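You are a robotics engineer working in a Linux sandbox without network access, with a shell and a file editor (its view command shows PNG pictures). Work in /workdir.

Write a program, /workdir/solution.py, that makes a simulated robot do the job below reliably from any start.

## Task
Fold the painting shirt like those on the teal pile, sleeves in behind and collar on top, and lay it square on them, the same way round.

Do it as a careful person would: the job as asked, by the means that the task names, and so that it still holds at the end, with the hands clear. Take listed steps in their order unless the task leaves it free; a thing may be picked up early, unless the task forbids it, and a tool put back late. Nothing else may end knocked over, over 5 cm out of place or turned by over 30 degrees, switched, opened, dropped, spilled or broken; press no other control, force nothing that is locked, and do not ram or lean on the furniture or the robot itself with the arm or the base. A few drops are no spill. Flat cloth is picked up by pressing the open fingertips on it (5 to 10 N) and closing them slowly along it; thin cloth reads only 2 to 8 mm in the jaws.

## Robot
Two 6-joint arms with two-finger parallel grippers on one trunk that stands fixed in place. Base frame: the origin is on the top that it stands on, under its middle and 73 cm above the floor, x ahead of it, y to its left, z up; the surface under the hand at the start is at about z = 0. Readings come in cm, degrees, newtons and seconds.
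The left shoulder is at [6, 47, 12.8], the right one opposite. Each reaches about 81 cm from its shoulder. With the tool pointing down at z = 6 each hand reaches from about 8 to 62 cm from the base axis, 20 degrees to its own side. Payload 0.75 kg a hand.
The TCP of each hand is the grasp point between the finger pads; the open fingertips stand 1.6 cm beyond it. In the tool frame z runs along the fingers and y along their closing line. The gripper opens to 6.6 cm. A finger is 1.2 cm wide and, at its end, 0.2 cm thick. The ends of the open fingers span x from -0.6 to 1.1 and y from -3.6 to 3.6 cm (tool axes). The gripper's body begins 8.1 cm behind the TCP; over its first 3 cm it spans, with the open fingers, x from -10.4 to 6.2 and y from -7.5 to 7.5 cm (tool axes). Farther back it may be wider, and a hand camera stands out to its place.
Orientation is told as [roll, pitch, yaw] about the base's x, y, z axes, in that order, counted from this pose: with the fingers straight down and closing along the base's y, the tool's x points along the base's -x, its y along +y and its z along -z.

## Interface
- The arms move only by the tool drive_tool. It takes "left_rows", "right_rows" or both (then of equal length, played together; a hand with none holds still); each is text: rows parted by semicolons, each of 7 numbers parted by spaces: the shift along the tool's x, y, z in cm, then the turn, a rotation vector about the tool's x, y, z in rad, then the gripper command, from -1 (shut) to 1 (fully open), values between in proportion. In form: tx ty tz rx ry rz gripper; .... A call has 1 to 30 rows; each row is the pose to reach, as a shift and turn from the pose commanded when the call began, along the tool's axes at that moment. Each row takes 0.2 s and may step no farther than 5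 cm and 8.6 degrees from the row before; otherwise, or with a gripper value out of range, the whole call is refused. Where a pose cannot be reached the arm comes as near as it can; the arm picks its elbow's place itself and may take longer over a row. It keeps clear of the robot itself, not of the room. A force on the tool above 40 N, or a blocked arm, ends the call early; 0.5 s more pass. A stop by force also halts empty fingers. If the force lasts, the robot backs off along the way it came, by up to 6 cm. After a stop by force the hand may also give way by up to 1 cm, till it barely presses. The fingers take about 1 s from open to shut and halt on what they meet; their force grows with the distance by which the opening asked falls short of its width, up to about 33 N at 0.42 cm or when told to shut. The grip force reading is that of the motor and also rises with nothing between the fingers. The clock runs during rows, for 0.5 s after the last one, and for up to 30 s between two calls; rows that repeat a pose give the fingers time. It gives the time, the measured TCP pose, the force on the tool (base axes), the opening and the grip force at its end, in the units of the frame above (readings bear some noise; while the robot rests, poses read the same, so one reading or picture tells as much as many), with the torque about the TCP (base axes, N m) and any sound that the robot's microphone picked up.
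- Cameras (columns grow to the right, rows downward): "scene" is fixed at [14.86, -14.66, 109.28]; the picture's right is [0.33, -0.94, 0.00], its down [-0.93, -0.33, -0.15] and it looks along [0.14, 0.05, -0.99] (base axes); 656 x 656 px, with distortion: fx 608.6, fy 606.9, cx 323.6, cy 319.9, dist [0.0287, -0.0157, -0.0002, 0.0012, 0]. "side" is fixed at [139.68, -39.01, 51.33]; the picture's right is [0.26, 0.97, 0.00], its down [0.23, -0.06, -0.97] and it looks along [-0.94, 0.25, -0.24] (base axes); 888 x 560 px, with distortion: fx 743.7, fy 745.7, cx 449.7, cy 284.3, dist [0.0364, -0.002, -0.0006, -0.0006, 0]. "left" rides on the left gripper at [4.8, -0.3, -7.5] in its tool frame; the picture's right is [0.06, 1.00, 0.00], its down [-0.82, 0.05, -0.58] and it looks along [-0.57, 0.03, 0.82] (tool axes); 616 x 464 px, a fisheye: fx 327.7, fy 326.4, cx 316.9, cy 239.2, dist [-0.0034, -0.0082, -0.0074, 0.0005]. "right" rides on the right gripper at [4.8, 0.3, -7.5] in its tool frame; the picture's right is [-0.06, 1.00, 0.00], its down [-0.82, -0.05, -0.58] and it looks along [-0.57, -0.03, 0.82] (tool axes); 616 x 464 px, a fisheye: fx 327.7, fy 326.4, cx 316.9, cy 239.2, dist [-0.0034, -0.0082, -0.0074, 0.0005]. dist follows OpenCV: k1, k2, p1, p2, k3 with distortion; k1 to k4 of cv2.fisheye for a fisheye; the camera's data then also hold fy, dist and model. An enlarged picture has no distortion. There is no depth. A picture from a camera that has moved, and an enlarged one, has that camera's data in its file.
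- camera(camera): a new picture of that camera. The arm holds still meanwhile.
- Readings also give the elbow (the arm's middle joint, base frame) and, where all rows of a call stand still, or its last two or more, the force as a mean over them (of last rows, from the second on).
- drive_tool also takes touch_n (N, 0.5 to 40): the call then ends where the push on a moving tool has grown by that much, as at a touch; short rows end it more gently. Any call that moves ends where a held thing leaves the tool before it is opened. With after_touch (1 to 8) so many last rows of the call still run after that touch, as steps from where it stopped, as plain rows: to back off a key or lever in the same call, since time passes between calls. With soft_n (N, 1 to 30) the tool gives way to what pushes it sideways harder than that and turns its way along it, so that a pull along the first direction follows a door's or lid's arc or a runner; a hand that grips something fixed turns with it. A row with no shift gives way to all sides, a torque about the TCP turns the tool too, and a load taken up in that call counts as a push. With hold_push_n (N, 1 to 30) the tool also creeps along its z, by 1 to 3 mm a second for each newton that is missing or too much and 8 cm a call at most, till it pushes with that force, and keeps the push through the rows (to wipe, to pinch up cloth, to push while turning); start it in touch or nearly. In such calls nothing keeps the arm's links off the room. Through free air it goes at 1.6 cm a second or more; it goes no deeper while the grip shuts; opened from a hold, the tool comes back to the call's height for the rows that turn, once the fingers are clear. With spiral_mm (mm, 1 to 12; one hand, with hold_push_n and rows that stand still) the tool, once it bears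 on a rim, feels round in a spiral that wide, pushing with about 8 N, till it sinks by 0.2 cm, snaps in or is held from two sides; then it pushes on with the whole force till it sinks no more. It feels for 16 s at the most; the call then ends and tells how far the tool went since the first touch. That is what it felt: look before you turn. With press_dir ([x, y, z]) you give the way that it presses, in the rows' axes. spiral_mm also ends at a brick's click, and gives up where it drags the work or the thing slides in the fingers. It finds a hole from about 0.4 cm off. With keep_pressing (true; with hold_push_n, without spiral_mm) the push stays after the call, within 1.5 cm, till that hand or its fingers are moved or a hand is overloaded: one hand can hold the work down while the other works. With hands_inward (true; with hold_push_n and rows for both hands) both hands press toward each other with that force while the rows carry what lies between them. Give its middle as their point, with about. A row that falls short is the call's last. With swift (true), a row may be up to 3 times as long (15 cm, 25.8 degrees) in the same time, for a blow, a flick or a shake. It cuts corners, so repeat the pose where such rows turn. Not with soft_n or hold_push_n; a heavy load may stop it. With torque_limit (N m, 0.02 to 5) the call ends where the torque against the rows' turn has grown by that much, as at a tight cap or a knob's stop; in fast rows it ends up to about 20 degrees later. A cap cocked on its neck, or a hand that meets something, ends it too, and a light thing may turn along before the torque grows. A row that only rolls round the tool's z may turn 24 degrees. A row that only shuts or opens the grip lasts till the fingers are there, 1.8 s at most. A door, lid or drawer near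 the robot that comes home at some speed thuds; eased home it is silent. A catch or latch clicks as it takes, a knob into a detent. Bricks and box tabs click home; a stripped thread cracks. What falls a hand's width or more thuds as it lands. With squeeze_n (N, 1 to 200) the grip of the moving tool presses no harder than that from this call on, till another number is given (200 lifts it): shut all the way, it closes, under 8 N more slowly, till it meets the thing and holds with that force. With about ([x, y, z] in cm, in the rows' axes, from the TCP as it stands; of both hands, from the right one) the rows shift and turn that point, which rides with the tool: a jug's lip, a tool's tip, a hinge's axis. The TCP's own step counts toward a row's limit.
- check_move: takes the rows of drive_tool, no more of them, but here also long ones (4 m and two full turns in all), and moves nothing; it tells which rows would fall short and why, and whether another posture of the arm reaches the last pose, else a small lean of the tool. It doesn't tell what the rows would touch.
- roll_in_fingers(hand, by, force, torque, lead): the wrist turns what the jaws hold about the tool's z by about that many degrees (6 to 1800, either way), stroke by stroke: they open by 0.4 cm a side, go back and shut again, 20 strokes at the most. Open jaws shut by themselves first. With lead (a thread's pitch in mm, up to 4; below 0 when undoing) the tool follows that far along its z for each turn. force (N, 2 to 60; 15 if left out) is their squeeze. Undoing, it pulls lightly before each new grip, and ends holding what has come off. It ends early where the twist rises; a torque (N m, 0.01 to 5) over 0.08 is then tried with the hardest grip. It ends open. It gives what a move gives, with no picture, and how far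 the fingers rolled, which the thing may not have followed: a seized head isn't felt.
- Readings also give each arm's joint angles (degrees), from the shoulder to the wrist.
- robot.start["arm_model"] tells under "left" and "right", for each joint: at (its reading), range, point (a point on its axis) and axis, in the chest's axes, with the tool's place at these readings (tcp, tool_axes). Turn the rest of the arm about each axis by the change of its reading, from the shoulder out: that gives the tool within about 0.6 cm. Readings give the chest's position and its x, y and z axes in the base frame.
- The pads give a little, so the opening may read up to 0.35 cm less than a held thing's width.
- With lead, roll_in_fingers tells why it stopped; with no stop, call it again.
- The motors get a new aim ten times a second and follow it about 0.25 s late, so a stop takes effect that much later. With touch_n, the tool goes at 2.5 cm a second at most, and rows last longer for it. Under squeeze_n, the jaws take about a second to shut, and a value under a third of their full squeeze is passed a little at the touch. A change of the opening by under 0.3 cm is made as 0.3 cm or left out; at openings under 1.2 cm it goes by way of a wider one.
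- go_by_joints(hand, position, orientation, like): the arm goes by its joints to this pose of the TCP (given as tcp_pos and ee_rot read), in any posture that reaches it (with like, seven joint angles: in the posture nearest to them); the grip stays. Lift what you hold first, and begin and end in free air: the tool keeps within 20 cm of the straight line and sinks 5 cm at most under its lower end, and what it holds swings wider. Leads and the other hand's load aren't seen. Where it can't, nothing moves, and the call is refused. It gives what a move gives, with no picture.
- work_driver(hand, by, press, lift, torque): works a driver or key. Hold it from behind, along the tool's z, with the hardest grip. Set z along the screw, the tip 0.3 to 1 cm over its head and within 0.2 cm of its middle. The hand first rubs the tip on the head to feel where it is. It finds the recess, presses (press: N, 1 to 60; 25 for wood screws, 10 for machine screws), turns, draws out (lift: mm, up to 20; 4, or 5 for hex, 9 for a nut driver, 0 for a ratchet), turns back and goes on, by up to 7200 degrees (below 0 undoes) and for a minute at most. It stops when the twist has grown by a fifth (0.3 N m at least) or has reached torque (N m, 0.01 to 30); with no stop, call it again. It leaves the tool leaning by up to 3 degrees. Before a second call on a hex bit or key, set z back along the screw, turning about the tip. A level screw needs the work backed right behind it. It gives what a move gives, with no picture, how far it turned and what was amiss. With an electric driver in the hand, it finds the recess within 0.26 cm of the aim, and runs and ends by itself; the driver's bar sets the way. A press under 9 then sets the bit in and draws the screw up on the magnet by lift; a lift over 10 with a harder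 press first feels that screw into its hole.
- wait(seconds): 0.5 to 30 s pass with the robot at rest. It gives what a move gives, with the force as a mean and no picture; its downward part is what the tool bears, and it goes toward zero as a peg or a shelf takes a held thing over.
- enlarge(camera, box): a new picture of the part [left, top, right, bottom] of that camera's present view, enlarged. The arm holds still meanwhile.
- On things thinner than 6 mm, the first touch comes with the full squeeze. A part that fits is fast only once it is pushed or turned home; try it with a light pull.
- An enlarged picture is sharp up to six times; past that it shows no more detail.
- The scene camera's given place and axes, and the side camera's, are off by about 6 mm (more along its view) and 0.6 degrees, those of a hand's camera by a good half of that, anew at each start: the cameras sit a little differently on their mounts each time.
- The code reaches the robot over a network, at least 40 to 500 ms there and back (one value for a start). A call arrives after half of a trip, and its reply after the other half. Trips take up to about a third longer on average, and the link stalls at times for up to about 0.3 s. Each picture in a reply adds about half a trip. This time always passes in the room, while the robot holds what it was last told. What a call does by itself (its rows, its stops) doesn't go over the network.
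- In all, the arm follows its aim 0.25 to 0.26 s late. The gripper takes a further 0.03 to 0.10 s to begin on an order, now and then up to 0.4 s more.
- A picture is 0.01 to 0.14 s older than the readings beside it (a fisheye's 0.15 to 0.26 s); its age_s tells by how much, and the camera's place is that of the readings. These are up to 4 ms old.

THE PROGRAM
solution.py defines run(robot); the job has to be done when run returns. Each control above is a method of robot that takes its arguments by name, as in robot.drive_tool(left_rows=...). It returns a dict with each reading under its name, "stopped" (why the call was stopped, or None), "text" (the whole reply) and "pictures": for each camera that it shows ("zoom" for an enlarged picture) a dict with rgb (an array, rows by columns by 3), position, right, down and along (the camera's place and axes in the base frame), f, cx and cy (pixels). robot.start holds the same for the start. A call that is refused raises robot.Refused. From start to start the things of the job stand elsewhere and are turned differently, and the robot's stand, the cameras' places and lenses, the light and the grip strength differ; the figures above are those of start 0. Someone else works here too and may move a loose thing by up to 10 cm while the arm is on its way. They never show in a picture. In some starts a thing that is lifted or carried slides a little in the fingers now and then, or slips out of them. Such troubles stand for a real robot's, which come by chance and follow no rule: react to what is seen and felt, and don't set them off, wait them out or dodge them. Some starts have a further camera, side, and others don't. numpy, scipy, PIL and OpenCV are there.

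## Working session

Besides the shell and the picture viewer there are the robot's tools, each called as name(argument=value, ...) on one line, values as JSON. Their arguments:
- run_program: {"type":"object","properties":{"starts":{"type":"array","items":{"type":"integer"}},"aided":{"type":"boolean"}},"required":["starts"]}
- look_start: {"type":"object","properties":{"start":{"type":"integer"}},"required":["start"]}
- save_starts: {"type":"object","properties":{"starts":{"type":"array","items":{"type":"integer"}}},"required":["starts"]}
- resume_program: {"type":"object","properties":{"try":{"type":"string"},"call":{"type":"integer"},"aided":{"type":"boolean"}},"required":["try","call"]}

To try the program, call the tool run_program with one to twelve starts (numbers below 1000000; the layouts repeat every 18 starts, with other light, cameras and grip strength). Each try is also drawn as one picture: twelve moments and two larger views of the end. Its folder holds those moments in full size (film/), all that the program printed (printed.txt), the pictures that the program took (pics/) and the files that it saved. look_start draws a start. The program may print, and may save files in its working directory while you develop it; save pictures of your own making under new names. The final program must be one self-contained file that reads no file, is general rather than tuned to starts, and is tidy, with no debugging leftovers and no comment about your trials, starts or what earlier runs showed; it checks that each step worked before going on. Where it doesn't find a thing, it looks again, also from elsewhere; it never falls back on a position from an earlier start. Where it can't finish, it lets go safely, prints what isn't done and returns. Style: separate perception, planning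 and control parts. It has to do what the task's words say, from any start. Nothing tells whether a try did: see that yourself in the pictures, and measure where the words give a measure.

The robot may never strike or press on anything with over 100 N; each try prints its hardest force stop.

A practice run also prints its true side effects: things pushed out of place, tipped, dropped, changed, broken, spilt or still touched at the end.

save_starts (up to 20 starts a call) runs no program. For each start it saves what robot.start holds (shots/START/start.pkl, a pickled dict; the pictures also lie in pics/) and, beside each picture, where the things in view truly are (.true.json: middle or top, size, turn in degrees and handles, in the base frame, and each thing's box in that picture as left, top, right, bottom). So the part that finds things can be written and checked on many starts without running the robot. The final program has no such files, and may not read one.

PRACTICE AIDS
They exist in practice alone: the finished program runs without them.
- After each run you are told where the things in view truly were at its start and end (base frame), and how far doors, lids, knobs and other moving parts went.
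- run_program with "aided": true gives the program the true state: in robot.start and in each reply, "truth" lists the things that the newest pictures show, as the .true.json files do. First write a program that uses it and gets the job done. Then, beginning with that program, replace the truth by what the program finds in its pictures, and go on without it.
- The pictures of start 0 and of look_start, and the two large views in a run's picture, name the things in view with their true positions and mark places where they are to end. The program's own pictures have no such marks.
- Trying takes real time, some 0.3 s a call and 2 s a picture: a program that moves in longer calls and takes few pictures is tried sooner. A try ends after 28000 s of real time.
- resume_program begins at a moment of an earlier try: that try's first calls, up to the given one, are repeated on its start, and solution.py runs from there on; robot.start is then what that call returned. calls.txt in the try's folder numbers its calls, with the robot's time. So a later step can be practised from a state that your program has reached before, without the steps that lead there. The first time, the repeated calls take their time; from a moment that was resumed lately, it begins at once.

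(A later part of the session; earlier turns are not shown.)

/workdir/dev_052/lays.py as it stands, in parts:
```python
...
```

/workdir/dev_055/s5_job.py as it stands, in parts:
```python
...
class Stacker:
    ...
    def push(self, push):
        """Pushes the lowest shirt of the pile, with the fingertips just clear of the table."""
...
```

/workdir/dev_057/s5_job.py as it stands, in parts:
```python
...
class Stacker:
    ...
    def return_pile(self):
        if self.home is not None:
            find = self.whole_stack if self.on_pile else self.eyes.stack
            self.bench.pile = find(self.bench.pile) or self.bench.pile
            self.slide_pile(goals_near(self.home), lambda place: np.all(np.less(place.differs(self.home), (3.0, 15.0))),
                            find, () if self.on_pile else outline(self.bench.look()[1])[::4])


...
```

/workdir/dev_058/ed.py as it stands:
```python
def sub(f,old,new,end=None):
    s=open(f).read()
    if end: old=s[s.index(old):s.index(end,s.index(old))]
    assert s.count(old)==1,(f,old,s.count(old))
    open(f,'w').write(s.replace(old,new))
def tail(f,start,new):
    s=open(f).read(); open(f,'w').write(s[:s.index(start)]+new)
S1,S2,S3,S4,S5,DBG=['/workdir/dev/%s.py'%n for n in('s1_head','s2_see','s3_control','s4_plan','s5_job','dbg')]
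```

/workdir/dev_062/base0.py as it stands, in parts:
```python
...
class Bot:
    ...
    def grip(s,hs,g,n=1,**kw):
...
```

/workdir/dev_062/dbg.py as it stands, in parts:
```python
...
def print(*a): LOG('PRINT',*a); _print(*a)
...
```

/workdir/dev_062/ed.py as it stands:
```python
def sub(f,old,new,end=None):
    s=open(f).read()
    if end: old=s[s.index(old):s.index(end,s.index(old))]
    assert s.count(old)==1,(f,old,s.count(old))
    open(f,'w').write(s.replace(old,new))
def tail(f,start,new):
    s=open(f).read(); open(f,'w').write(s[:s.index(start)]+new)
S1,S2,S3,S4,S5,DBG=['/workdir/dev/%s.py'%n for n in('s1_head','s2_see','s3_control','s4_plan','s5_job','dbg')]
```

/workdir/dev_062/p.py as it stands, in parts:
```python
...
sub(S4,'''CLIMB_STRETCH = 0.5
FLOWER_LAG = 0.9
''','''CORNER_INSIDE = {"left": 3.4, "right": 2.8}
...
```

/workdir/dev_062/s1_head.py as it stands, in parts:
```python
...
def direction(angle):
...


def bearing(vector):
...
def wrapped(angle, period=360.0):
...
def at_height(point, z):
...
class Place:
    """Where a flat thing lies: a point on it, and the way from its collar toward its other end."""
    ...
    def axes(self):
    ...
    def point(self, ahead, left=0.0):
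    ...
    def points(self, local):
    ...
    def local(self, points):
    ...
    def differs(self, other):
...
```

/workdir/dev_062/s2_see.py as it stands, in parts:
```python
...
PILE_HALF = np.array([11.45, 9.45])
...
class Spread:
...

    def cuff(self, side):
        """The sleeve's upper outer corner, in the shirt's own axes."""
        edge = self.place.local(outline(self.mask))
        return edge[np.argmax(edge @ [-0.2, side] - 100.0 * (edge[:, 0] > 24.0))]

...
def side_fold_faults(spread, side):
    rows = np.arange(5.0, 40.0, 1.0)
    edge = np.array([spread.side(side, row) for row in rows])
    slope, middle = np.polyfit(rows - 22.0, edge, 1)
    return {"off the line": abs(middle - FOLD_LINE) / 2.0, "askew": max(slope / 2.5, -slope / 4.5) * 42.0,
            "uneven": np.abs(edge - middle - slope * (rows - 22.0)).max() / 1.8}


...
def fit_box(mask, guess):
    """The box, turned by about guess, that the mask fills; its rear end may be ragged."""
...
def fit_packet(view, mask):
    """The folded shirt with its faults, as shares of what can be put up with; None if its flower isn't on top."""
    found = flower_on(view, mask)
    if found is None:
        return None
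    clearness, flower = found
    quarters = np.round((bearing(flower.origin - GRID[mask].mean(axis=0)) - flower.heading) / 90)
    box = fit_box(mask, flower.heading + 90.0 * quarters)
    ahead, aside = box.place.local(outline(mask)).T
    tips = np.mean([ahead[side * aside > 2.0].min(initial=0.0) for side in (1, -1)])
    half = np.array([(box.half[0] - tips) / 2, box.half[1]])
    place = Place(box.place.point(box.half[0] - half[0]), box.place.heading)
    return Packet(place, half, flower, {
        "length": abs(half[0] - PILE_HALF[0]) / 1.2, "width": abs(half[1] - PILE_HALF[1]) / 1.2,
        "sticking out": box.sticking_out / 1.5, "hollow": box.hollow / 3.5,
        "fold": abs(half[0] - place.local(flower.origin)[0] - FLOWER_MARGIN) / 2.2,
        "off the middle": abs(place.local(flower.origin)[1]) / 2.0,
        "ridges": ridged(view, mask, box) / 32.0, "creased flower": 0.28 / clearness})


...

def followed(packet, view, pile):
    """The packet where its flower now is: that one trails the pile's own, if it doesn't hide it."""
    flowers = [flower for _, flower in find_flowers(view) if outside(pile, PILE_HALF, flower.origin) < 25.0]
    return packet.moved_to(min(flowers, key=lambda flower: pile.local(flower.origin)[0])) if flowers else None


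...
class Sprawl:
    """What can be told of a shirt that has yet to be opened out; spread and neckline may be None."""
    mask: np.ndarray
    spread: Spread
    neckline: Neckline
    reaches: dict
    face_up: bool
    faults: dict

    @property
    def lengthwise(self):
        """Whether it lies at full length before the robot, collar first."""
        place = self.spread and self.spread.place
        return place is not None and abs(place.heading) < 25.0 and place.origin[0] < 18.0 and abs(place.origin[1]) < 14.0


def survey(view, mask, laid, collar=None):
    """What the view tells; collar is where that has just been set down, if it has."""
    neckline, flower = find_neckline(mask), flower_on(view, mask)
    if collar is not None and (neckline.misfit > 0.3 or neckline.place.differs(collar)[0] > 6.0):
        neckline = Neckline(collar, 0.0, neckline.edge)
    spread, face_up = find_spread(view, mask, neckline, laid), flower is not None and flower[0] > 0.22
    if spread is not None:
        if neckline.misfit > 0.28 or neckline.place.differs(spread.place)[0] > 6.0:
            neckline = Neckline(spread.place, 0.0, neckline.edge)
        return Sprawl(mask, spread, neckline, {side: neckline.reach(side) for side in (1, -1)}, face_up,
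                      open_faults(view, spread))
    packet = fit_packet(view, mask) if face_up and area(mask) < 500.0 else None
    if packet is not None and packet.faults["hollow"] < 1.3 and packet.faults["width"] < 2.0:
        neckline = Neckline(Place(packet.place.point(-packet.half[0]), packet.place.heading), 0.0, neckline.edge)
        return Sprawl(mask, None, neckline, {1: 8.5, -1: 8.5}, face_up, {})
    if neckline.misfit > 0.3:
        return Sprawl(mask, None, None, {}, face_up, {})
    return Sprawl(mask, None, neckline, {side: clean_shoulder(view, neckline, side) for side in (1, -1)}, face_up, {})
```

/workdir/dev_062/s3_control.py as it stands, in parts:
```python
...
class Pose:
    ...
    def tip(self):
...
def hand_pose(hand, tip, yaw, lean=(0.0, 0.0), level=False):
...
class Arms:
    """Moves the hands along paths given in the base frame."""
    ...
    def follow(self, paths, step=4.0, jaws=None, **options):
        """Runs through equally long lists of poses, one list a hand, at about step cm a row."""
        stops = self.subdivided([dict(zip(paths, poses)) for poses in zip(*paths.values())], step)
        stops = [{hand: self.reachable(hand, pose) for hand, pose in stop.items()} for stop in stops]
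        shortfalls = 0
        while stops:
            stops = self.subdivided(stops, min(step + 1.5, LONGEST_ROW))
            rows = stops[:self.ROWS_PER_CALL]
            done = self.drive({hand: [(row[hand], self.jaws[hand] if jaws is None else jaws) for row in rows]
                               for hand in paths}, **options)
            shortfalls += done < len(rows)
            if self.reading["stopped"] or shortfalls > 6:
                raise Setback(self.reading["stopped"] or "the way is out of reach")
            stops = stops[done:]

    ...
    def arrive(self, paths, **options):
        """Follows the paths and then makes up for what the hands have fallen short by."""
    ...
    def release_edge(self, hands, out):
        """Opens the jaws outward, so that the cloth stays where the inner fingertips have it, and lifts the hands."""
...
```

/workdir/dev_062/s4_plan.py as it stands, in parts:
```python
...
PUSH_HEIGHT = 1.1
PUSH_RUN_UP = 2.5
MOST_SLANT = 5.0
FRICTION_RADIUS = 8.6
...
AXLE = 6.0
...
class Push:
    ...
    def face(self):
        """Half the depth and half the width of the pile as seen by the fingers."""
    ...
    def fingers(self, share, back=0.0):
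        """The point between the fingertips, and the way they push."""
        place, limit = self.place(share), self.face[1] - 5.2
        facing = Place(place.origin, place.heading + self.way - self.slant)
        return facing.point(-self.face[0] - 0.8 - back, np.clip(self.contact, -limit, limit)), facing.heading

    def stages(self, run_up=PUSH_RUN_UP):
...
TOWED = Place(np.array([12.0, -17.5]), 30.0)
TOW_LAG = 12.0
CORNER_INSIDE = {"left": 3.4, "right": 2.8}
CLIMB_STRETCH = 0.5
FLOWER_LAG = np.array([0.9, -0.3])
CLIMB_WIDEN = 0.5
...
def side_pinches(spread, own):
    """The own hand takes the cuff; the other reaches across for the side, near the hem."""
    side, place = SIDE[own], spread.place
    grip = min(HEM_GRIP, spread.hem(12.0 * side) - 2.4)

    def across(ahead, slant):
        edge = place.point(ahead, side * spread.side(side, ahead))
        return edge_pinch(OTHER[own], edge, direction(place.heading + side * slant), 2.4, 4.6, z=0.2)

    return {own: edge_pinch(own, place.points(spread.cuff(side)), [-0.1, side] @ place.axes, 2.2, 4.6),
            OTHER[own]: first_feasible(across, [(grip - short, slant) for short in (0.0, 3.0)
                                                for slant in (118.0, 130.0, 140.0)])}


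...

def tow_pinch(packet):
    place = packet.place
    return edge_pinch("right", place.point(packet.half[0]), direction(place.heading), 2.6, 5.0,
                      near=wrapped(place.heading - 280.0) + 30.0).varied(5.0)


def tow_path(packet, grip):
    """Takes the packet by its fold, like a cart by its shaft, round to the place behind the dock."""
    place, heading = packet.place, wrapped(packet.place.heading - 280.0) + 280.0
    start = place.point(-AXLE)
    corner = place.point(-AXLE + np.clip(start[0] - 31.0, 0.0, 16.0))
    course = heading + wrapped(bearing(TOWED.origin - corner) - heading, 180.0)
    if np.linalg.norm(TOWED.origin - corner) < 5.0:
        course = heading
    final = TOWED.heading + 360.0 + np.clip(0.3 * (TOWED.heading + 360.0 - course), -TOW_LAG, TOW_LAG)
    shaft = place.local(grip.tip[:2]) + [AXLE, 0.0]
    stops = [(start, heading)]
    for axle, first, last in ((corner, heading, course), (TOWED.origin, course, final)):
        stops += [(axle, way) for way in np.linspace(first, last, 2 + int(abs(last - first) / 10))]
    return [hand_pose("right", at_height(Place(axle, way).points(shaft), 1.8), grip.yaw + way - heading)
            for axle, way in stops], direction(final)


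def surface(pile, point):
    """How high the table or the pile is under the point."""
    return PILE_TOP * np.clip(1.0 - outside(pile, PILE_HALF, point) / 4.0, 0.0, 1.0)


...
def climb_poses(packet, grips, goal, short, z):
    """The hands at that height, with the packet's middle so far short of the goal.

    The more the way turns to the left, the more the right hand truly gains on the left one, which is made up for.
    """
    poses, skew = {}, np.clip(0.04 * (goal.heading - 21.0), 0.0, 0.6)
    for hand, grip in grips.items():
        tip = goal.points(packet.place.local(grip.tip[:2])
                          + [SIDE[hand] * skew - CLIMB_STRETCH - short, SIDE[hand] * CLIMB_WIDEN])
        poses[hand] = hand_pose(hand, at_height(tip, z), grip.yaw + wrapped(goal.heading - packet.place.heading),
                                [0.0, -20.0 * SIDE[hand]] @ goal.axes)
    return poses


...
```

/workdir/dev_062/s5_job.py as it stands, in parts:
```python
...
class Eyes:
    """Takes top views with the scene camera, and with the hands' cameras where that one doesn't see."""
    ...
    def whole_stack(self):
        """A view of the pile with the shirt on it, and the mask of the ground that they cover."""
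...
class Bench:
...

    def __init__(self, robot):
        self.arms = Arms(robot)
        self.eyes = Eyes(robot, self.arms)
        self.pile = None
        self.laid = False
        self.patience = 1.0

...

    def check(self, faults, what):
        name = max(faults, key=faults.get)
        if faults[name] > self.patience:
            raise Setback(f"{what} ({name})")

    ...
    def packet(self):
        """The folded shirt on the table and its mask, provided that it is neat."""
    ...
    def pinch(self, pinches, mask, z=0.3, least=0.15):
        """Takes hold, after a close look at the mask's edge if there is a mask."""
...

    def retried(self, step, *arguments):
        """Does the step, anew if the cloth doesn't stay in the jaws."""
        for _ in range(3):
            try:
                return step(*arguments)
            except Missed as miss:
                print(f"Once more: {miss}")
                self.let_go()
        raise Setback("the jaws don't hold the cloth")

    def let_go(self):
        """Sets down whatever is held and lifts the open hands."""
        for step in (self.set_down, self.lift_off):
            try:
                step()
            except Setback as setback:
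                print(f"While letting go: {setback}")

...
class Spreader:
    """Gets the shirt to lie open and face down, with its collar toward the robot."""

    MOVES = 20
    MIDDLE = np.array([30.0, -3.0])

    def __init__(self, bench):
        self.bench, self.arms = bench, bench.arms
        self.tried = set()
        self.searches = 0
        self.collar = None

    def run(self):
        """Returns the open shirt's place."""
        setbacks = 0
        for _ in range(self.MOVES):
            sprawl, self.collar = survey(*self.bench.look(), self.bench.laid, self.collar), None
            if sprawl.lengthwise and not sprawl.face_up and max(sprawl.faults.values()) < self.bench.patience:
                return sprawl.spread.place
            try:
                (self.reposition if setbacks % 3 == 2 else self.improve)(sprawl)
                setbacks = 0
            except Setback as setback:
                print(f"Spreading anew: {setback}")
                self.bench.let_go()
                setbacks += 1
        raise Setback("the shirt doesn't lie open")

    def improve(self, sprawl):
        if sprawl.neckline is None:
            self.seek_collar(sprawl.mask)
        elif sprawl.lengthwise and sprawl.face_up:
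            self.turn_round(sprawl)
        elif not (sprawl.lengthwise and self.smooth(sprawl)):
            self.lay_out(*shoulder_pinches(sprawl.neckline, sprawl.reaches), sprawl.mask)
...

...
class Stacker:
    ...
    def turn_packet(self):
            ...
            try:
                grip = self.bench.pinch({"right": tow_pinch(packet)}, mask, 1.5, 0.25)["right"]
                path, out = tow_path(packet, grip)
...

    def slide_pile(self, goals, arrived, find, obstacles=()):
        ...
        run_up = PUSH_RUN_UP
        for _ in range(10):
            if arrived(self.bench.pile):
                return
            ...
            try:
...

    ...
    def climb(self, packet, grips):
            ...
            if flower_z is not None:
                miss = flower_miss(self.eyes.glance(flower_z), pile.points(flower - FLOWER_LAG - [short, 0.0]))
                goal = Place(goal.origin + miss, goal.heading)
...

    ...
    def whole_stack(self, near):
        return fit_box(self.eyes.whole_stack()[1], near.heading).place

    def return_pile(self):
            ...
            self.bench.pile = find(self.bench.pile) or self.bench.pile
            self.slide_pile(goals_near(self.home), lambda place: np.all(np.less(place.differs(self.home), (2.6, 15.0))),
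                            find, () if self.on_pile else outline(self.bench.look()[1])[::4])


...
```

```bash
cd /workdir && python3 dev/lays.py 058 062 | cut -c1-900; python3 dev/lays.py 052 055 056 057 2>/dev/null | grep ' U ' | cut -c1-900
```

```text
058 12 D L(13,17) [1.3 0.3 0.3 0.5 0.0] L(17,17) [0.0 0.7 0.5 0.3 0.0] F S F S H T K P R OK END #242 real 1698
058 13 D L(10.5,17) [7.7 0.8 1.4 1.8 0.0] L(17,17) [0.0 0.7 0.3 0.2 0.0] F S F S H T K P R OK END #262 real 1957
058 14 D L(7.5,17) [9.8 1.1 3.3 2.5 0.0] S [0.3 0.8 0.8 2.4 0.0] L(17,17) [0.0 0.7 0.6 0.6 0.0] F S F S H T K P R OK END #305 real 2063
058 15 D L(13.5,17) [1.1 0.6 0.5 1.3 0.0] L(17,17) [0.0 0.6 0.3 0.0 0.0] F S F S H T K P R OK END #283 real 1817
058 16 D L(12.5,17) [1.9 0.5 0.3 0.2 0.0] L(17,17) [0.8 0.8 0.4 0.3 0.0] F S F S H T K <stopped in row 19 (left hand): the force on the tool passed > X P <the jaws took too little cloth> X <the jaws took too little cloth> X <the jaws took too little cloth> X <the jaws took too little cloth> X <the shirt can't be drawn onto the pile> X R <the left hand can't reach [ 5.7 -8.   0. ]> X <the left hand can't reach [ 5.8 -7.9  0. ]> X M L(8.5,8.5) [10.6 1.4 1.5 2.5 0.0] U L(10,11.5) L(10.5,7.5) [10.5 1.1 3.7 1.8 0.0] L(13,12.5) [3.2 0.7 1.9 1.3 0.0] <the left hand can't reach [7.9 6.1 0. ]> X [3.5 0.7 2.0 1.3 0.0] <the left hand can't reach [7.9 6.  0. ]> X [3.3 0.7 1.9 1.2 0.0] M S [0.2 0.8 2.2 0.5 0.0] S [2.4 0.7 0.7 0.2 0.0] L(17,17) [0.1 0.7 0.2 0.6 0.0] F S F S H <PRINT EXC KeyboardInterrupt()> END #516 real 3301
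058 17 D L(7.5,17) [9.6 0.8 2.0 1.4 0.0] L(16.5,16) [3.5 0.9 1.7 1.9 0.0] L(17,17) [0.0 0.7 0.4 0.1 0.0] F S F S H T K <stopped in row 26 (left hand): the force on the tool passed > X P R OK END #277 real 1962
058 18 D L(17,17) <the jaws took too little cloth> X L(12.5,10) [7.0 0.8 1.2 0.8 0.0] L(14.5,17) [1.2 0.9 1.8 0.7 0.0] L(12.5,17) [0.8 0.9 1.0 0.2 0.0] F S F S H <the jaws took too little cloth> X H T K P R OK END #309 real 2274
058 19 D L(15,17) [0.0 0.8 0.6 2.4 0.0] L(17,17) [0.0 0.5 0.3 0.1 0.0] F S F S H T K P R OK END #238 real 1724
058 20 D L(14,17) [5.0 0.5 0.5 0.8 0.0] L(17,17) [0.0 0.6 0.4 0.5 0.0] F S F S <the jaws took too little cloth> X F <the jaws took too little cloth> X F S <the jaws took too little cloth> X <the jaws don't hold the cloth> X [9.9 0.8 1.8 2.2 0.0] L(17,17) <the jaws took too little cloth> X [13.0 1.2 3.0 1.9 0.0] S [12.4 1.3 2.6 2.1 0.0] B [7.2 0.8 2.1 2.3 0.0] L(15.5,17) [0.2 1.0 1.1 0.3 0.0] S [9.5 1.0 0.9 0.3 0.0] L(15,17) [0.0 0.7 0.4 0.6 0.0] F S F S H T K P R OK END #465 real 3054
058 21 D L(7.5,17) [7.3 0.4 1.4 2.1 0.0] L(17,17) [0.2 0.8 0.3 0.0 0.0] F S F S H T K P R OK END #247 real 1702
058 22 D L(7.5,17) [14.8 1.2 0.6 2.2 0.0] S [10.4 0.9 0.7 1.9 0.0] L(15,17) [0.8 1.1 0.6 0.0 0.0] S [0.7 1.1 0.8 0.0 0.0] B [3.0 1.1 4.3 4.9 0.0] L(15,17) [0.4 1.0 0.3 0.0 0.0] F S F S <the first side isn't folded well (uneven)> X [12.8 0.9 1.2 0.6 0.0] S [12.2 0.9 1.2 0.8 0.0] B [8.7 0.9 1.5 0.8 0.0] L(13,17) [6.2 0.8 0.8 0.6 0.0] L(16,17) [0.1 0.9 0.2 0.3 0.0] F S F S H T K P R OK END #464 real 2524
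058 23 D L(7.5,17) [14.5 1.0 1.1 1.6 0.0] L(16.5,12) [1.7 0.7 0.4 0.4 0.0] L(17,17) [0.1 0.6 0.2 0.0 0.0] F S F S H T K P R OK END #277 real 1960
062 38 D L(12.5,17) [0.8 0.5 0.3 0.0 0.0] F S F S S H T K P R OK END #226 real 1790
062 39 D L(9.5,17) [10.7 0.8 0.8 1.8 0.4] L(17,15.5) [4.2 1.0 0.6 0.1 0.0] L(17,15) [0.0 0.6 0.2 0.0 0.0] F S F S H T K P R OK END #291 real 2267
062 40 D L(7.5,17) [15.3 0.9 2.4 2.9 0.1] L(17,13.5) [1.1 0.7 1.2 0.7 0.0] L(17,17) [1.3 0.7 0.5 0.2 0.0] L(17,17) [0.1 0.7 0.2 0.2 0.0] F S F S H T K P R <the pile doesn't go where it is pushed.> X END #345 real 2582
062 41 D L(7.5,17) [8.2 0.9 2.1 3.1 0.0] L(16.5,17) [0.0 0.6 0.4 0.3 0.0] F S F <the first side isn't folded well (askew)> X [11.3 1.3 3.4 2.4 0.0] S [11.0 1.3 3.8 2.4 0.0] B [4.3 1.0 2.8 1.4 0.0] L(13.5,17) [0.6 1.0 1.2 0.1 0.0] S [0.5 1.1 1.3 0.2 0.0] B [1.3 1.0 1.8 1.0 0.0] L(15.5,17) [0.3 0.6 0.9 0.2 0.0] F S F <the first side isn't folded well (askew)> X [10.0 1.2 2.4 2.6 0.0] S [11.3 1.4 3.4 2.1 0.0] B [9.7 1.1 2.3 4.0 0.0] L(10.5,17) [3.1 0.9 1.3 1.5 0.0] L(13.5,17) [1.3 0.6 1.1 1.3 0.0] L(14,17) [0.8 0.7 1.0 0.2 0.0] F S <stopped in row 1 (left hand): the arm was blocked (arm near > X [6.9 1.1 1.5 0.9 0.0] S [6.9 1.1 1.5 1.0 0.0] B [8.7 1.1 2.9 1.2 0.0] S [12.3 1.1 2.0 2.0 0.0] L(15.5,17) [1.9 1.0 0.4 0.8 0.0] L(12.5,17) [1.4 0.8 0.9 0.8 0.0] S [0.7 0.5 1.4 1.1 0.0] L(17,17) [0.3 0.4 0.3 0.0 0.0] F S <PRINT EXC KeyboardInterrupt()> END #428 real 3306
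062 42 D L(15,17) [3.4 0.8 0.6 1.2 0.0] L(17,17) [0.2 0.7 0.3 0.1 0.0] F S F S H T K P R OK END #231 real 2154
062 43 D L(7.5,17) [11.8 1.1 2.6 2.2 0.0] L(17,14) [1.2 0.7 2.4 1.0 0.0] L(17,16) [0.0 0.5 0.1 0.0 0.0] F S F S H T <the folded shirt isn't neat (length)> X <the left hand can't reach [ 6.8 -6.6  0. ]> X <the left hand can't reach [ 6.9 -6.6  0. ]> X M L(8.5,8.5) [27.8 1.6 2.8 3.9 0.0] U L(10,8) L(8,7.5) <the way is out of reach> X L(7.5,10.5) [12.0 1.0 2.4 4.5 0.1] U <the left hand can't reach [7.8 2.7 0. ]> X [11.1 0.9 2.7 4.4 0.0] U L(10.5,13.5) L(7.5,10) <the right hand can't reach [9.9 6.3 0. ]> X <the right hand can't reach [9.9 6.4 0. ]> X M [23.8 0.7 0.9 2.3 0.0] <the right hand can't reach [13.4  5.5  0. ]> X [23.8 0.7 0.9 2.3 0.0] <the right hand can't reach [13.4  5.5  0. ]> X [23.8 0.7 0.9 2.3 0.1] M <PRINT EXC KeyboardInterrupt()> END #361 real 3301
062 44 D L(13,17) [3.6 0.4 0.7 0.5 0.0] L(17,17) [0.1 0.9 0.4 1.0 0.0] F S F S H T K P R OK END #275 real 2145
062 45 D L(14,17) [4.3 0.7 0.6 0.9 0.0] L(17,17) [3.2 0.7 0.3 0.1 0.0] L(17,17) [1.2 0.7 0.3 0.1 0.0] L(17,17) [0.0 0.6 0.2 0.1 0.0] F S F S H T K P R OK END #270 real 2704
062 46 D D L(13,17) [2.9 0.9 1.0 0.6 0.0] L(16.5,17) [0.3 1.0 0.3 0.1 0.0] S [0.5 1.1 1.6 1.1 0.0] L(15.5,16) [0.1 0.4 1.1 1.2 0.0] L(16.5,17) [0.0 0.3 0.2 0.1 0.0] F S F S H T K P R OK END #309 real 2427
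062 47 D L(13,17) [2.9 0.8 1.4 2.1 0.0] L(17,17) [0.0 0.6 0.2 0.6 0.0] F S F S H T K P R OK END #227 real 1897
062 48 D L(9,17) [3.0 0.8 0.5 0.6 0.0] L(17,17) [0.1 0.9 0.3 0.0 0.0] F S F S H T K P R OK END #252 real 2067
062 49 D L(10.5,17) [10.3 0.8 1.1 1.0 0.0] L(16,17) [0.0 0.5 0.3 0.0 0.0] F S F S <the cloth has slipped out of the left hand> X F S H T K P R OK END #273 real 2238
055 2 D L(13.5,17) [0.7 0.3 0.4 0.3 0.0] F S F S S H T K P <the right hand can't reach [52.1  4.5  2.7]> X <the right hand can't reach [52.1  4.5  2.7]> X <the right hand can't reach [52.1  4.5  2.7]> X <the shirt doesn't lie square on the pile> X R D D D [39.1 1.7 3.2 1.6 0.9] L(15,8) [5.4 1.5 1.8 1.6 0.0] U L(14.5,9) <PRINT EXC KeyboardInterrupt()> END #326 real 2701
057 24 D L(13,17) [3.7 0.8 0.7 1.7 0.0] L(17,17) [0.0 0.6 0.4 0.8 0.0] F S F S H T K <stopped in row 26 (left hand): the force on the tool passed > X <stopped in row 9 (left hand): the force on the tool passed i> X <stopped in row 8 (left hand): the force on the tool passed i> X <stopped in row 9 (left hand): the force on the tool passed i> X <stopped in row 7 (left hand): the force on the tool passed i> X <stopped in row 8 (left hand): the force on the tool passed i> X <stopped in row 9 (left hand): the force on the tool passed i> X <stopped in row 9 (left hand): the force on the tool passed i> X <stopped in row 3 (left hand): the force on the tool passed i> X <the pile doesn't go where it is pushed> X R <stopped in row 21 (right hand): the force on the tool passed> X <the left hand can't reach [ 5.6 -7.3  0. ]> X <the left hand can't reach [ 5.6 -7.2  0. ]> X M L(8.5,8.5) [18.0 1.5 1.6
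057 26 D L(14,17) [0.1 0.8 0.3 0.2 0.0] F S F S H T K <stopped in row 18 (left hand): the force on the tool passed > X <stopped in row 8 (left hand): the force on the tool passed i> X <stopped in row 3 (left hand): the force on the tool passed i> X <stopped in row 9 (left hand): the force on the tool passed i> X <stopped in row 8 (left hand): the force on the tool passed i> X <stopped in row 3 (left hand): the force on the tool passed i> X <stopped in row 3 (left hand): the force on the tool passed i> X <stopped in row 4 (left hand): the force on the tool passed i> X <stopped in row 5 (left hand): the force on the tool passed i> X <the pile doesn't go where it is pushed> X R <the left hand can't reach [  6.1 -13.3   0. ]> X <the left hand can't reach [  6.1 -13.3   0. ]> X M L(8.5,8.5) [16.5 1.5 2.9 1.8 0.0] U L(10,11.5) D D D [13.6 1.5 1.0 6.2 0.0] <the right hand can't reach [32.1 14.2
057 27 D L(15,17) [0.2 1.0 0.8 1.0 0.0] S [1.2 1.0 2.5 1.3 0.0] L(16.5,14.5) [0.0 0.5 0.8 0.2 0.0] F S F S H T K <stopped in row 9 (left hand): the force on the tool passed i> X <stopped in row 9 (left hand): the force on the tool passed i> X <stopped in row 3 (left hand): the force on the tool passed i> X <stopped in row 9 (left hand): the force on the tool passed i> X <stopped in row 3 (left hand): the force on the tool passed i> X <stopped in row 3 (left hand): the force on the tool passed i> X <stopped in row 3 (left hand): the force on the tool passed i> X <stopped in row 4 (left hand): the force on the tool passed i> X <stopped in row 6 (left hand): the force on the tool passed i> X <the pile doesn't go where it is pushed> X R <the left hand can't reach [  6.6 -11.4   0. ]> X <the left hand can't reach [  6.6 -11.4   0. ]> X M L(8.5,8.5) [18.0 1.4 1.4 1.5 0.0] U L(11,9.5) <it found
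057 28 D L(7.5,16.5) [9.1 0.7 1.4 0.6 0.0] L(17,16) [0.0 0.6 0.4 0.0 0.0] F S F S H T K <stopped in row 23 (left hand): the force on the tool passed > X <stopped in row 4 (left hand): the force on the tool passed i> X <stopped in row 7 (left hand): the force on the tool passed i> X <stopped in row 7 (left hand): the force on the tool passed i> X <stopped in row 9 (left hand): the force on the tool passed i> X <stopped in row 8 (left hand): the force on the tool passed i> X <stopped in row 10 (left hand): the force on the tool passed > X <stopped in row 10 (left hand): the force on the tool passed > X <stopped in row 13 (left hand): the force on the tool passed > X <stopped in row 12 (left hand): the force on the tool passed > X <the pile doesn't go where it is pushed> X R <the left hand can't reach [  4.4 -10.8   0. ]> X <the left hand can't reach [  4.4 -10.8   0. ]> X M L(8.5,8.5) [7.0
057 29 D L(8,17) [8.1 0.4 0.7 1.5 0.0] L(17,17) [0.0 0.8 0.4 0.6 0.0] F S F S H T K <stopped in row 6 (left hand): the force on the tool passed i> X <stopped in row 5 (left hand): the arm was blocked (hand on s> X <stopped in row 5 (left hand): the arm was blocked; the comma> X <stopped in row 5 (left hand): the arm was blocked; the comma> X <stopped in row 3 (left hand): the force on the tool passed i> X <stopped in row 2 (left hand): the force on the tool passed i> X <stopped in row 2 (left hand): the force on the tool passed i> X <stopped in row 2 (left hand): the force on the tool passed i> X <stopped in row 3 (left hand): the force on the tool passed i> X <stopped in row 2 (left hand): the force on the tool passed i> X <the pile doesn't go where it is pushed> X R <the left hand can't reach [  7.  -12.9   0. ]> X <the left hand can't reach [  7. -13.   0.]> X M L(8.5,8.5) [10.0 1.4 1
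057 30 D L(9.5,17) [1.2 0.6 0.4 0.2 0.0] L(17,17) [0.3 0.8 0.2 0.0 0.0] F S F S H T K <stopped in row 28 (left hand): the force on the tool passed > X <stopped in row 4 (left hand): the force on the tool passed i> X <stopped in row 5 (left hand): the force on the tool passed i> X <stopped in row 8 (left hand): the force on the tool passed i> X <stopped in row 10 (left hand): the force on the tool passed > X <stopped in row 13 (left hand): the force on the tool passed > X <stopped in row 14 (left hand): the force on the tool passed > X <stopped in row 27 (left hand): the force on the tool passed > X <stopped in row 7 (left hand): the force on the tool passed i> X <stopped in row 9 (left hand): the force on the tool passed i> X <the pile doesn't go where it is pushed> X R <the left hand can't reach [ 6.9 -9.9  0. ]> X <the left hand can't reach [  6.9 -10.    0. ]> X M L(8.5,8.5) [15.4 1.4
057 31 D L(7.5,17) [4.7 1.0 1.1 1.1 0.0] L(15,17) [0.0 0.8 0.3 0.1 0.0] F S F S H T K <stopped in row 21 (left hand): the force on the tool passed > X <stopped in row 5 (left hand): the force on the tool passed i> X <stopped in row 8 (left hand): the force on the tool passed i> X <stopped in row 9 (left hand): the force on the tool passed i> X <stopped in row 13 (left hand): the force on the tool passed > X <stopped in row 12 (left hand): the force on the tool passed > X <stopped in row 15 (left hand): the force on the tool passed > X <stopped in row 16 (left hand): the force on the tool passed > X <stopped in row 15 (left hand): the force on the tool passed > X <stopped in row 5 (left hand): the arm was blocked; the comma> X <stopped in row 3 (left hand): the arm was blocked; the comma> <the pile doesn't go where it is pushed> X R <the left hand can't reach [  6.4 -11.6   0. ]> X <the l
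057 33 D L(7.5,17) [11.2 0.9 0.7 1.5 0.0] L(16,17) [0.0 0.6 0.3 0.1 0.0] F S F S H T K <stopped in row 4 (left hand): the force on the tool passed i> X <stopped in row 4 (left hand): the force on the tool passed i> X <stopped in row 5 (left hand): the force on the tool passed i> X <stopped in row 5 (left hand): the force on the tool passed i> X <stopped in row 6 (left hand): the force on the tool passed i> X <stopped in row 7 (left hand): the force on the tool passed i> X <stopped in row 11 (left hand): the force on the tool passed > X <stopped in row 14 (left hand): the force on the tool passed > X <stopped in row 15 (left hand): the force on the tool passed > X <the pile doesn't go where it is pushed> X R <the left hand can't reach [  5.9 -12.    0. ]> X <the left hand can't reach [  5.9 -12.    0. ]> X M L(8.5,8.5) [20.6 1.4 2.6 1.4 0.0] U L(10.5,12.5) <it found no way there; nothing 
057 34 D L(17,17) [1.4 1.0 1.2 3.1 0.0] L(16,17) [0.8 0.9 0.4 1.3 0.0] L(16.5,16.5) [0.0 0.5 0.3 0.7 0.0] F S F S H T K <stopped in row 19 (left hand): the force on the tool passed > X <stopped in row 4 (left hand): the force on the tool passed i> X <stopped in row 4 (left hand): the force on the tool passed i> X <stopped in row 5 (left hand): the force on the tool passed i> X <stopped in row 6 (left hand): the force on the tool passed i> X <stopped in row 7 (left hand): the force on the tool passed i> X <stopped in row 7 (left hand): the force on the tool passed i> X <stopped in row 7 (left hand): the force on the tool passed i> X <stopped in row 13 (left hand): the force on the tool passed > X <stopped in row 15 (left hand): the force on the tool passed > X <the pile doesn't go where it is pushed> X R <the left hand can't reach [  5.9 -13.2   0. ]> X <the left hand can't reach [  5.9 -
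057 35 D L(7.5,17) [6.5 1.0 3.0 2.1 0.0] L(17,14) [0.0 0.5 0.6 0.8 0.0] F S F S H T K <stopped in row 22 (left hand): the force on the tool passed > X <stopped in row 4 (left hand): the force on the tool passed i> X <stopped in row 4 (left hand): the force on the tool passed i> X <stopped in row 4 (left hand): the force on the tool passed i> X <stopped in row 4 (left hand): the force on the tool passed i> X <stopped in row 5 (left hand): the force on the tool passed i> X <stopped in row 5 (left hand): the force on the tool passed i> X <stopped in row 6 (left hand): the force on the tool passed i> X <stopped in row 5 (left hand): the force on the tool passed i> X <stopped in row 12 (left hand): the force on the tool passed > X <the pile doesn't go where it is pushed> X R <the left hand can't reach [  7.1 -11.2   0. ]> X <the left hand can't reach [  7.2 -10.9   0. ]> X M L(8.5,8.5) [17.6 
```

```bash
cd /workdir && grep -h "other arm" runs/0[56]*/log.txt | cut -c1-420 | head -12; grep -l "other arm" runs/0[56]*/log.txt; grep -h "out of reach" runs/062*/log.txt | sed 's/.*\(left\|right\) hand out of reach/\1/' | sed 's/[0-9.]\+/N/g' | sort | uniq -c | sort -rn | head; cat dev/t8.py; cat dev/smoke.py
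```

```text
    drive #78 t152.5 n30  l tip[38.1,18.1,21.3] err[15.3,4.6,15.1] F[-2.0,2.0,-0.0] o0.30 r tip[37.2,-8.6,19.9] err[17.2,-3.6,13.8] F[0.0,-0.0,1.0] o0.30 stopped in row 21 (left hand): the force on the tool passed its limit at 42 N (the readings are from after the stop) (hand on the other arm); the commanded pose is now the measured one
PRINT Spreading anew: stopped in row 21 (left hand): the force on the tool passed its limit at 42 N (the readings are from after the stop) (hand on the other arm); the commanded pose is now the measured one
    drive #320 t595.5 n22  l tip[25.0,-2.0,9.5] err[-18.2,-9.2,-35.6] F[4.0,-16.0,1.0] o0.25 r tip[38.6,-6.9,9.7] err[-4.7,4.9,-35.7] F[9.0,10.0,0.0] o0.25  left hand out of reach, approached as far as the arm can: row 4 (row 4: the arm would meet the other arm; short by 1.3 cm and 4.0 degrees)
    drive #192 t349.6 n15  l tip[23.9,-1.5,8.1] err[-0.4,4.4,6.6] F[-4.0,10.0,-0.0] o0.27 r tip[46.6,4.0,3.9] err[-0.2,1.3,1.9] F[9.0,14.0,-1.0] o0.23  left hand out of reach, approached as far as the arm can: row 11 (row 11: the arm would meet the other arm; short by 1.5 cm and 1.0 degrees)
    drive #193 t350.5 n4  l tip[23.9,-2.1,8.0] err[-0.3,3.9,6.5] F[-4.0,10.0,0.0] o0.27 r tip[46.7,3.5,3.4] err[-0.2,0.8,1.4] F[10.0,14.0,-3.0] o0.23  left hand out of reach, approached as far as the arm can: row 1 (row 1: the arm would meet the other arm; short by 2.8 cm and 3.0 degrees)
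    drive #194 t351.4 n4  l tip[24.0,-2.7,7.6] err[-0.3,3.3,6.1] F[-4.0,10.0,-0.0] o0.27 r tip[46.7,3.5,3.4] err[-0.2,0.8,1.4] F[9.0,12.0,-2.0] o0.23  left hand out of reach, approached as far as the arm can: row 1 (row 1: the arm would meet the other arm; short by 1.2 cm and 1.0 degrees) right hand out of reach, approached as far as the arm can: row 1 (row 1: the arm would meet the other arm; short by 0.5 cm and 0.0
    drive #195 t352.3 n3  l tip[24.1,-2.8,7.5] err[-0.2,3.2,6.0] F[-3.0,11.0,-1.0] o0.27 r tip[46.7,3.5,3.4] err[-0.2,0.8,1.4] F[8.0,12.0,-0.0] o0.23  left hand out of reach, approached as far as the arm can: row 1 (row 1: the arm would meet the other arm; short by 3.3 cm and 4.0 degrees) right hand out of reach, approached as far as the arm can: row 1 (row 1: the arm would meet the other arm; short by 0.6 cm and 0.0
    drive #196 t353.6 n3  l tip[24.5,-6.4,2.4] err[0.2,-0.2,0.8] F[1.0,-2.0,3.0] o0.27 r tip[46.6,3.1,1.7] err[-0.3,0.4,-0.2] F[7.0,10.0,0.0] o0.23  right hand out of reach, approached as far as the arm can: row 3 (row 3: the arm would meet the other arm; short by 1.5 cm and 0.0 degrees)
    drive #305 t561.0 n12  l tip[24.7,5.8,7.3] err[-0.5,8.3,5.8] F[-4.0,9.0,-0.0] o0.27 r tip[46.4,7.3,6.2] err[-0.4,3.7,4.2] F[9.0,17.0,-1.0] o0.27  left hand out of reach, approached as far as the arm can: row 6 (row 6: the arm would meet the other arm; short by 1.4 cm and 1.0 degrees)
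    drive #306 t561.9 n6  l tip[25.0,4.2,7.7] err[-0.3,6.7,6.2] F[-3.0,8.0,-0.0] o0.27 r tip[46.4,6.4,6.0] err[-0.4,2.8,4.0] F[8.0,15.0,-2.0] o0.27  left hand out of reach, approached as far as the arm can: row 1 (row 1: the arm would meet the other arm; short by 1.5 cm and 2.0 degrees)
    drive #307 t562.8 n5  l tip[25.0,4.0,7.8] err[-0.3,6.6,6.3] F[-3.0,6.0,-1.0] o0.27 r tip[46.5,5.6,5.9] err[-0.3,2.0,3.9] F[8.0,14.0,-2.0] o0.27  left hand out of reach, approached as far as the arm can: row 1 (row 1: the arm would meet the other arm; short by 3.7 cm and 4.0 degrees)
    drive #308 t563.7 n5  l tip[25.2,2.9,7.6] err[-0.1,5.5,6.1] F[-3.0,8.0,-1.0] o0.27 r tip[46.6,5.3,5.6] err[-0.3,1.7,3.6] F[9.0,16.0,-2.0] o0.27  left hand out of reach, approached as far as the arm can: row 1 (row 1: the arm would meet the other arm; short by 1.1 cm and 1.0 degrees)
runs/052_start1/log.txt
runs/057_start28/log.txt
runs/062_start41/log.txt
runs/062_start43/log.txt
     16 left, approached as far as the arm can: row N (row N: the arm would meet the other arm; short by N cm and N degrees)
      5 right, approached as far as the arm can: row N (row N: the arm would meet the other arm; short by N cm and N degrees)
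      3 right, approached as far as the arm can: row N (row N: the arm would meet the robot's body; short by N cm and N degrees)
      2 left, approached as far as the arm can: row N (row N: the arm would meet the robot's body; short by N cm and N degrees)
      1 PRINT Spreading anew: the way is out of reach
"""runs the later stages against the mock robot with made-up views"""
import sys,os; sys.argv=['x','4']; os.environ['N']='4000'
src=open('/workdir/dev/smoke.py').read(); exec(src[:src.index("runpy.run_path")])
g={}; exec(open('/workdir/solution.py').read(),g); globals().update({k:v for k,v in g.items() if k not in('R','D','s')})
robot=Spy(Robot(pickle.load(open('/workdir/shots/4/start.pkl','rb')))); b=Bench(robot); b.get_ready()
def view(mask,flowers=()):
    pet=np.zeros(mask.shape)
    for f in flowers:
        L=f.local(GRID); r=np.hypot(L[...,0],L[...,1]); pet+=(r<4.8)*np.cos(4*np.arctan2(L[...,1],L[...,0]))
    return TopView(mask,np.ones_like(mask),pet,np.zeros(mask.shape))
def show(*seq):
    it=iter(seq); st={}
    def nxt(*a):
        st['v']=next(it,st.get('v')); return st['v'],st['v'].cloth
    b.look=nxt; b.eyes.whole_stack=nxt; b.eyes.shirt=nxt; b.eyes.glance=lambda z: st['v']
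def P(x,y,h): return Place(np.array([x,y],float),h)
def whole(p,folded=()):
    m=polygon_mask(p.points(WHOLE_SHIRT))
    for s in folded: m&=s*p.local(GRID)[...,1]<9.3
    return view(m)
def packet(p): return view(polygon_mask(p.points(PILE_HALF*[[1,1],[1,-1],[-1,-1],[-1,1]])),[Place(p.point(6.1),p.heading)])
def T(name,f):
    try: print(name,f())
    except Setback as e: print(name,'SETBACK',e)
show(whole(P(6,0,0))); sp=Spreader(b); T('spread',sp.run); sv=survey(*b.look(),True)
T('repos',lambda:sp.reposition(sv)); T('turn',lambda:sp.turn_round(sv)); T('lay',lambda:sp.improve(sv))
sv.reaches[1]=8; sv.faults['collar']=2
for i in range(4): T('smooth',lambda:sp.smooth(sv))
for i in range(3): T('seek',lambda:sp.seek_collar(sv.mask))
sv.spread=None; T('repos',lambda:sp.reposition(sv))
f=Folder(b); show(whole(P(6,0,0)),whole(P(5.8,-9,0))); T('side',lambda:f.fold_side(P(6,0,0),'left',()))
show(whole(P(5.8,-3,0),(1,)),whole(P(5.8,9,0),(1,))); T('side',lambda:f.fold_side(P(6,0,0),'right',(1,)))
show(whole(P(5.8,1,2),(1,-1))); T('half',lambda:f.fold_in_half(P(5.8,1,2)))
k=Stacker(b); pk=P(14.5,-13,28); show(packet(P(38,2,180)),packet(pk)); r=k.turn_packet(); print('towed')
b.eyes.stack=lambda near=None: near; T('dock',lambda:k.dock_pile(*r)); print(b.pile)
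show(packet(pk),packet(b.pile)); T('climb',k.lay_on_pile); k.whole_stack=lambda near: near; T('undo',k.undo); print(b.pile,k.home)
"""smoke.py [start]: runs solution.py against a kinematic mock that always shows the start pictures"""
import sys,os,pickle,runpy,numpy as np,copy
from scipy.spatial.transform import Rotation as R
s=sys.argv[1] if len(sys.argv)>1 else '4'
os.makedirs('/tmp/smoke',exist_ok=True); os.chdir('/tmp/smoke'); os.system('rm -f /tmp/smoke/*')
D=np.diag([-1.,1,-1])
class Robot:
    class Refused(Exception): pass
    def __init__(s,st): s.start=st; s.st=copy.copy(st); s.n=0
    def _r(s):
        s.n+=1
        if s.n>int(os.environ.get('N',45)): raise KeyboardInterrupt
        s.st['time']=s.st.get('time',0)+1; s.st['stopped']=None; s.st['text']=''; return copy.copy(s.st)
    def camera(s,camera): return {'pictures':{camera:s.start['pictures'][camera]}}
    def wait(s,seconds): return s._r()
    def go_by_joints(s,hand,position,orientation,like=None):
        s.st[hand+'_tcp_pos']=np.array(position); s.st[hand+'_ee_rot']=np.array(orientation); return s._r()
    def drive_tool(s,**k):
        for h in('left','right'):
            if h+'_rows' in k:
                r=np.array([[float(v) for v in row.split()] for row in k[h+'_rows'].split(';')]); A=R.from_euler('xyz',s.st[h+'_ee_rot'],degrees=True).as_matrix()@D
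                d=np.diff(np.vstack([np.zeros(7),r]),axis=0); assert np.linalg.norm(d[:,:3],axis=1).max()<=5 and len(r)<=30 and np.abs(r[:,6]).max()<=1
                s.st[h+'_tcp_pos']=s.st[h+'_tcp_pos']+A@r[-1,:3]; s.st[h+'_ee_rot']=R.from_matrix(A@R.from_rotvec(r[-1,3:6]).as_matrix()@D).as_euler('xyz',degrees=True); s.st[h+'_opening']=max((r[-1,6]+1)*3.3,0.35)
        return s._r()
runpy.run_path('/workdir/solution.py')['run'](Robot(pickle.load(open(f'/workdir/shots/{s}/start.pkl','rb'))))
if os.path.exists('log.txt'): os.system("grep -v 'drive #' log.txt | cut -c1-150 | tail -%s"%os.environ.get('T',8))
```

```bash
cd /workdir/dev && cat > /tmp/e1.py <<'EOF'
import sys; sys.path.insert(0,'/workdir/dev')
from ed import *
# pushes
sub(S4,"PUSH_RUN_UP = 2.5\n","PUSH_RUN_UP = 3.3\nPUSH_TWIST = 4.0\n")
sub(S4,'''        """The point between the fingertips, and the way they push."""''','''        """The point between the fingertips, and the way they push; a long side settles a little askew on them."""''')
sub(S4,"        return facing.point(-self.face[0] - 0.8 - back, np.clip(self.contact, -limit, limit)), facing.heading\n",
"""        return (facing.point(-self.face[0] - back, np.clip(self.contact, -limit, limit)),
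                facing.heading + PUSH_TWIST * direction(self.way - self.slant)[1])
""")
# landing
sub(S4,"FLOWER_LAG = np.array([0.9, -0.3])","FLOWER_LAG = 0.9")
sub(S5,"pile.points(flower - FLOWER_LAG - [short, 0.0])","pile.points(flower - [FLOWER_LAG + short, 0.0])")
sub(S4,"np.clip(0.04 * (goal.heading - 21.0), 0.0, 0.6)","np.clip(0.04 * (goal.heading - 21.0), 0.0, 0.3)")
# stack box
sub(S5,"""        return fit_box(self.eyes.whole_stack()[1], near.heading).place
""","""        return stack_place(self.eyes.whole_stack()[1], near.heading)
""")
sub(S2,"def followed(packet, view, pile):",'''def stack_place(mask, heading):
    """Where the pile is under the shirt; collar tips and rounded edges put the box around both a little off it."""
    box = fit_box(mask, heading).place
    return Place(box.point(0.55, -0.5), box.heading)


def followed(packet, view, pile):''')
sub(S5,"np.less(place.differs(self.home), (2.6, 15.0))","np.less(place.differs(self.home), (3.0, 15.0))")
sub(S5,"        for _ in range(10):\n            if arrived","        for _ in range(14):\n            if arrived")
# checks
sub(S2,'"length": abs(half[0] - PILE_HALF[0]) / 1.2,','"length": abs(half[0] + 0.35 - PILE_HALF[0]) / 1.2,')
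sub(S2,"max(slope / 2.5, -slope / 4.5)","max(slope / 3.3, -slope / 4.5)")
# cuff
sub(S2,'''    def cuff(self, side):
        """The sleeve's upper outer corner, in the shirt's own axes."""''','''    def cuff(self, side, within=24.0):
        """The sleeve's upper outer corner, in the shirt's own axes and no farther from the collar than within."""''')
sub(S2,"(edge[:, 0] > 24.0)","(edge[:, 0] > within)")
sub(S4,"place.points(spread.cuff(side))","place.points(spread.cuff(side, 14.5))")
sub(S3,"            shortfalls += done < len(rows)\n",'''            if done < len(rows):
                shortfalls += 4 if "other arm" in self.reading["text"] else 1
''')
# towing back
sub(S4,"def tow_path(packet, grip):",'''def course_to_dock(place):
    """The stops (axle, first heading, last heading) that take a packet round to its place behind the dock."""
    start, heading = place.point(-AXLE), tow_heading(place)
    corner = place.point(-AXLE + np.clip(start[0] - 31.0, 0.0, 16.0))
    course = heading + wrapped(bearing(TOWED.origin - corner) - heading, 180.0)
    if np.linalg.norm(TOWED.origin - corner) < 5.0:
        course = heading
    final = TOWED.heading + 360.0 + np.clip(0.3 * (TOWED.heading + 360.0 - course), -TOW_LAG, TOW_LAG)
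    return (corner, heading, course), (TOWED.origin, course, final)


def course_back(place):
    """The stops that leave a packet with its collar away from the robot, where both hands can take the shoulders."""
    start, heading = place.point(-AXLE), tow_heading(place)
    course = heading + wrapped(bearing(UNTOWED.origin - start) - heading, 180.0)
    if np.linalg.norm(UNTOWED.origin - start) < 5.0:
        course = heading
    return (start, heading, course), (UNTOWED.origin, course, UNTOWED.heading - TOW_LAG)


def tow_path(packet, grip, course):
    """Takes the packet by its fold like a cart by its shaft, turning it about its axle at each stop of the course."""
    place, heading = packet.place, tow_heading(packet.place)
    shaft = place.local(grip.tip[:2]) + [AXLE, 0.0]
    stops = [(place.point(-AXLE), heading)]
    for axle, first, last in course:
        stops += [(axle, way) for way in np.linspace(first, last, 2 + int(abs(last - first) / 10))]
    return [hand_pose("right", at_height(Place(axle, way).points(shaft), 1.8), grip.yaw + way - heading)
            for axle, way in stops], direction(stops[-1][1])


''',end="def surface(pile, point)")
sub(S4,"def tow_pinch(packet):",'''def tow_heading(place):
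    """The heading within the range through which the right wrist can roll."""
    return wrapped(place.heading - 280.0) + 280.0


def tow_pinch(packet):''')
sub(S4,"near=wrapped(place.heading - 280.0) + 30.0)","near=tow_heading(place) - 250.0)")
sub(S4,"TOW_LAG = 12.0\n","UNTOWED = Place(np.array([33.0, -4.0]), 180.0)\nTOW_LAG = 12.0\n")
sub(S5,'''                grip = self.bench.pinch({"right": tow_pinch(packet)}''','''                self.bench.tow(packet, mask, course_to_dock(packet.place))
''',end="            except Setback as setback:\n                print(f\"Turning anew")
sub(S5,"    def retried(self, step, *arguments):",'''    def tow(self, packet, mask, course):
        path, out = tow_path(packet, self.pinch({"right": tow_pinch(packet)}, mask, 1.5, 0.25)["right"], course)
        self.laid = False
        self.arms.arrive({"right": path}, step=2.5)
        self.arms.release_edge(["right"], out)

    def retried(self, step, *arguments):''')
sub(S5,"        elif sprawl.lengthwise and sprawl.face_up:\n","""        elif sprawl.packet is not None and abs(wrapped(sprawl.packet.place.heading - UNTOWED.heading)) > 55.0:
            self.bench.tow(sprawl.packet, sprawl.mask, course_back(sprawl.packet.place))
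        elif sprawl.lengthwise and sprawl.face_up:
""")
sub(S2,'''    """What can be told of a shirt that has yet to be opened out; spread and neckline may be None."""''','''    """What can be told of a shirt that has yet to be opened out; spread, neckline and packet may be None."""''')
sub(S2,"    face_up: bool\n    faults: dict\n","    face_up: bool\n    faults: dict\n    packet: Packet = None\n")
sub(S2,"{1: 8.5, -1: 8.5}, face_up, {})","{1: 8.5, -1: 8.5}, face_up, {}, packet)")
# time budget
sub(S5,"        for _ in range(self.MOVES):\n","        while self.bench.has_time():\n")
sub(S5,"    MOVES = 20\n","")
sub(S5,'''    def check(self, faults, what):''','''    def has_time(self):
        return self.arms.reading["time"] < self.deadline

    def check(self, faults, what):''')
sub(S5,'''    def __init__(self, robot):
        self.arms = Arms(robot)
        self.eyes = Eyes(robot, self.arms)
''','''    TIME_TO_TRY = 1500.0

    def __init__(self, robot):
        self.arms = Arms(robot)
        self.eyes = Eyes(robot, self.arms)
        self.deadline = self.arms.reading["time"] + self.TIME_TO_TRY
''')
EOF
python3 /tmp/e1.py; grep -n "def fold_and_stack" -A 30 s5_job.py
```

```text
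442:def fold_and_stack(bench, attempts=6):
443-    bench.get_ready()
444-    stacker = Stacker(bench)
445-    for attempt in range(attempts):
446-        bench.patience = 1.0 + 0.05 * attempt
447-        try:
448-            stacker.undo()
449-            Folder(bench).run(Spreader(bench).run())
450-            stacker.run()
451-            break
452-        except Setback as setback:
453-            print(f"This attempt has failed: {setback}")
454-            bench.let_go()
455-    else:
456-        print("Not done: the shirt doesn't lie neatly folded on its pile.")
457-    stacker.return_pile()
458-    bench.arms.park()
459-
460-
461-def run(robot):
462-    bench = Bench(robot)
463-    try:
464-        fold_and_stack(bench)
465-    except Setback as setback:
466-        print(f"Not done: {setback}.")
467-        bench.let_go()
```

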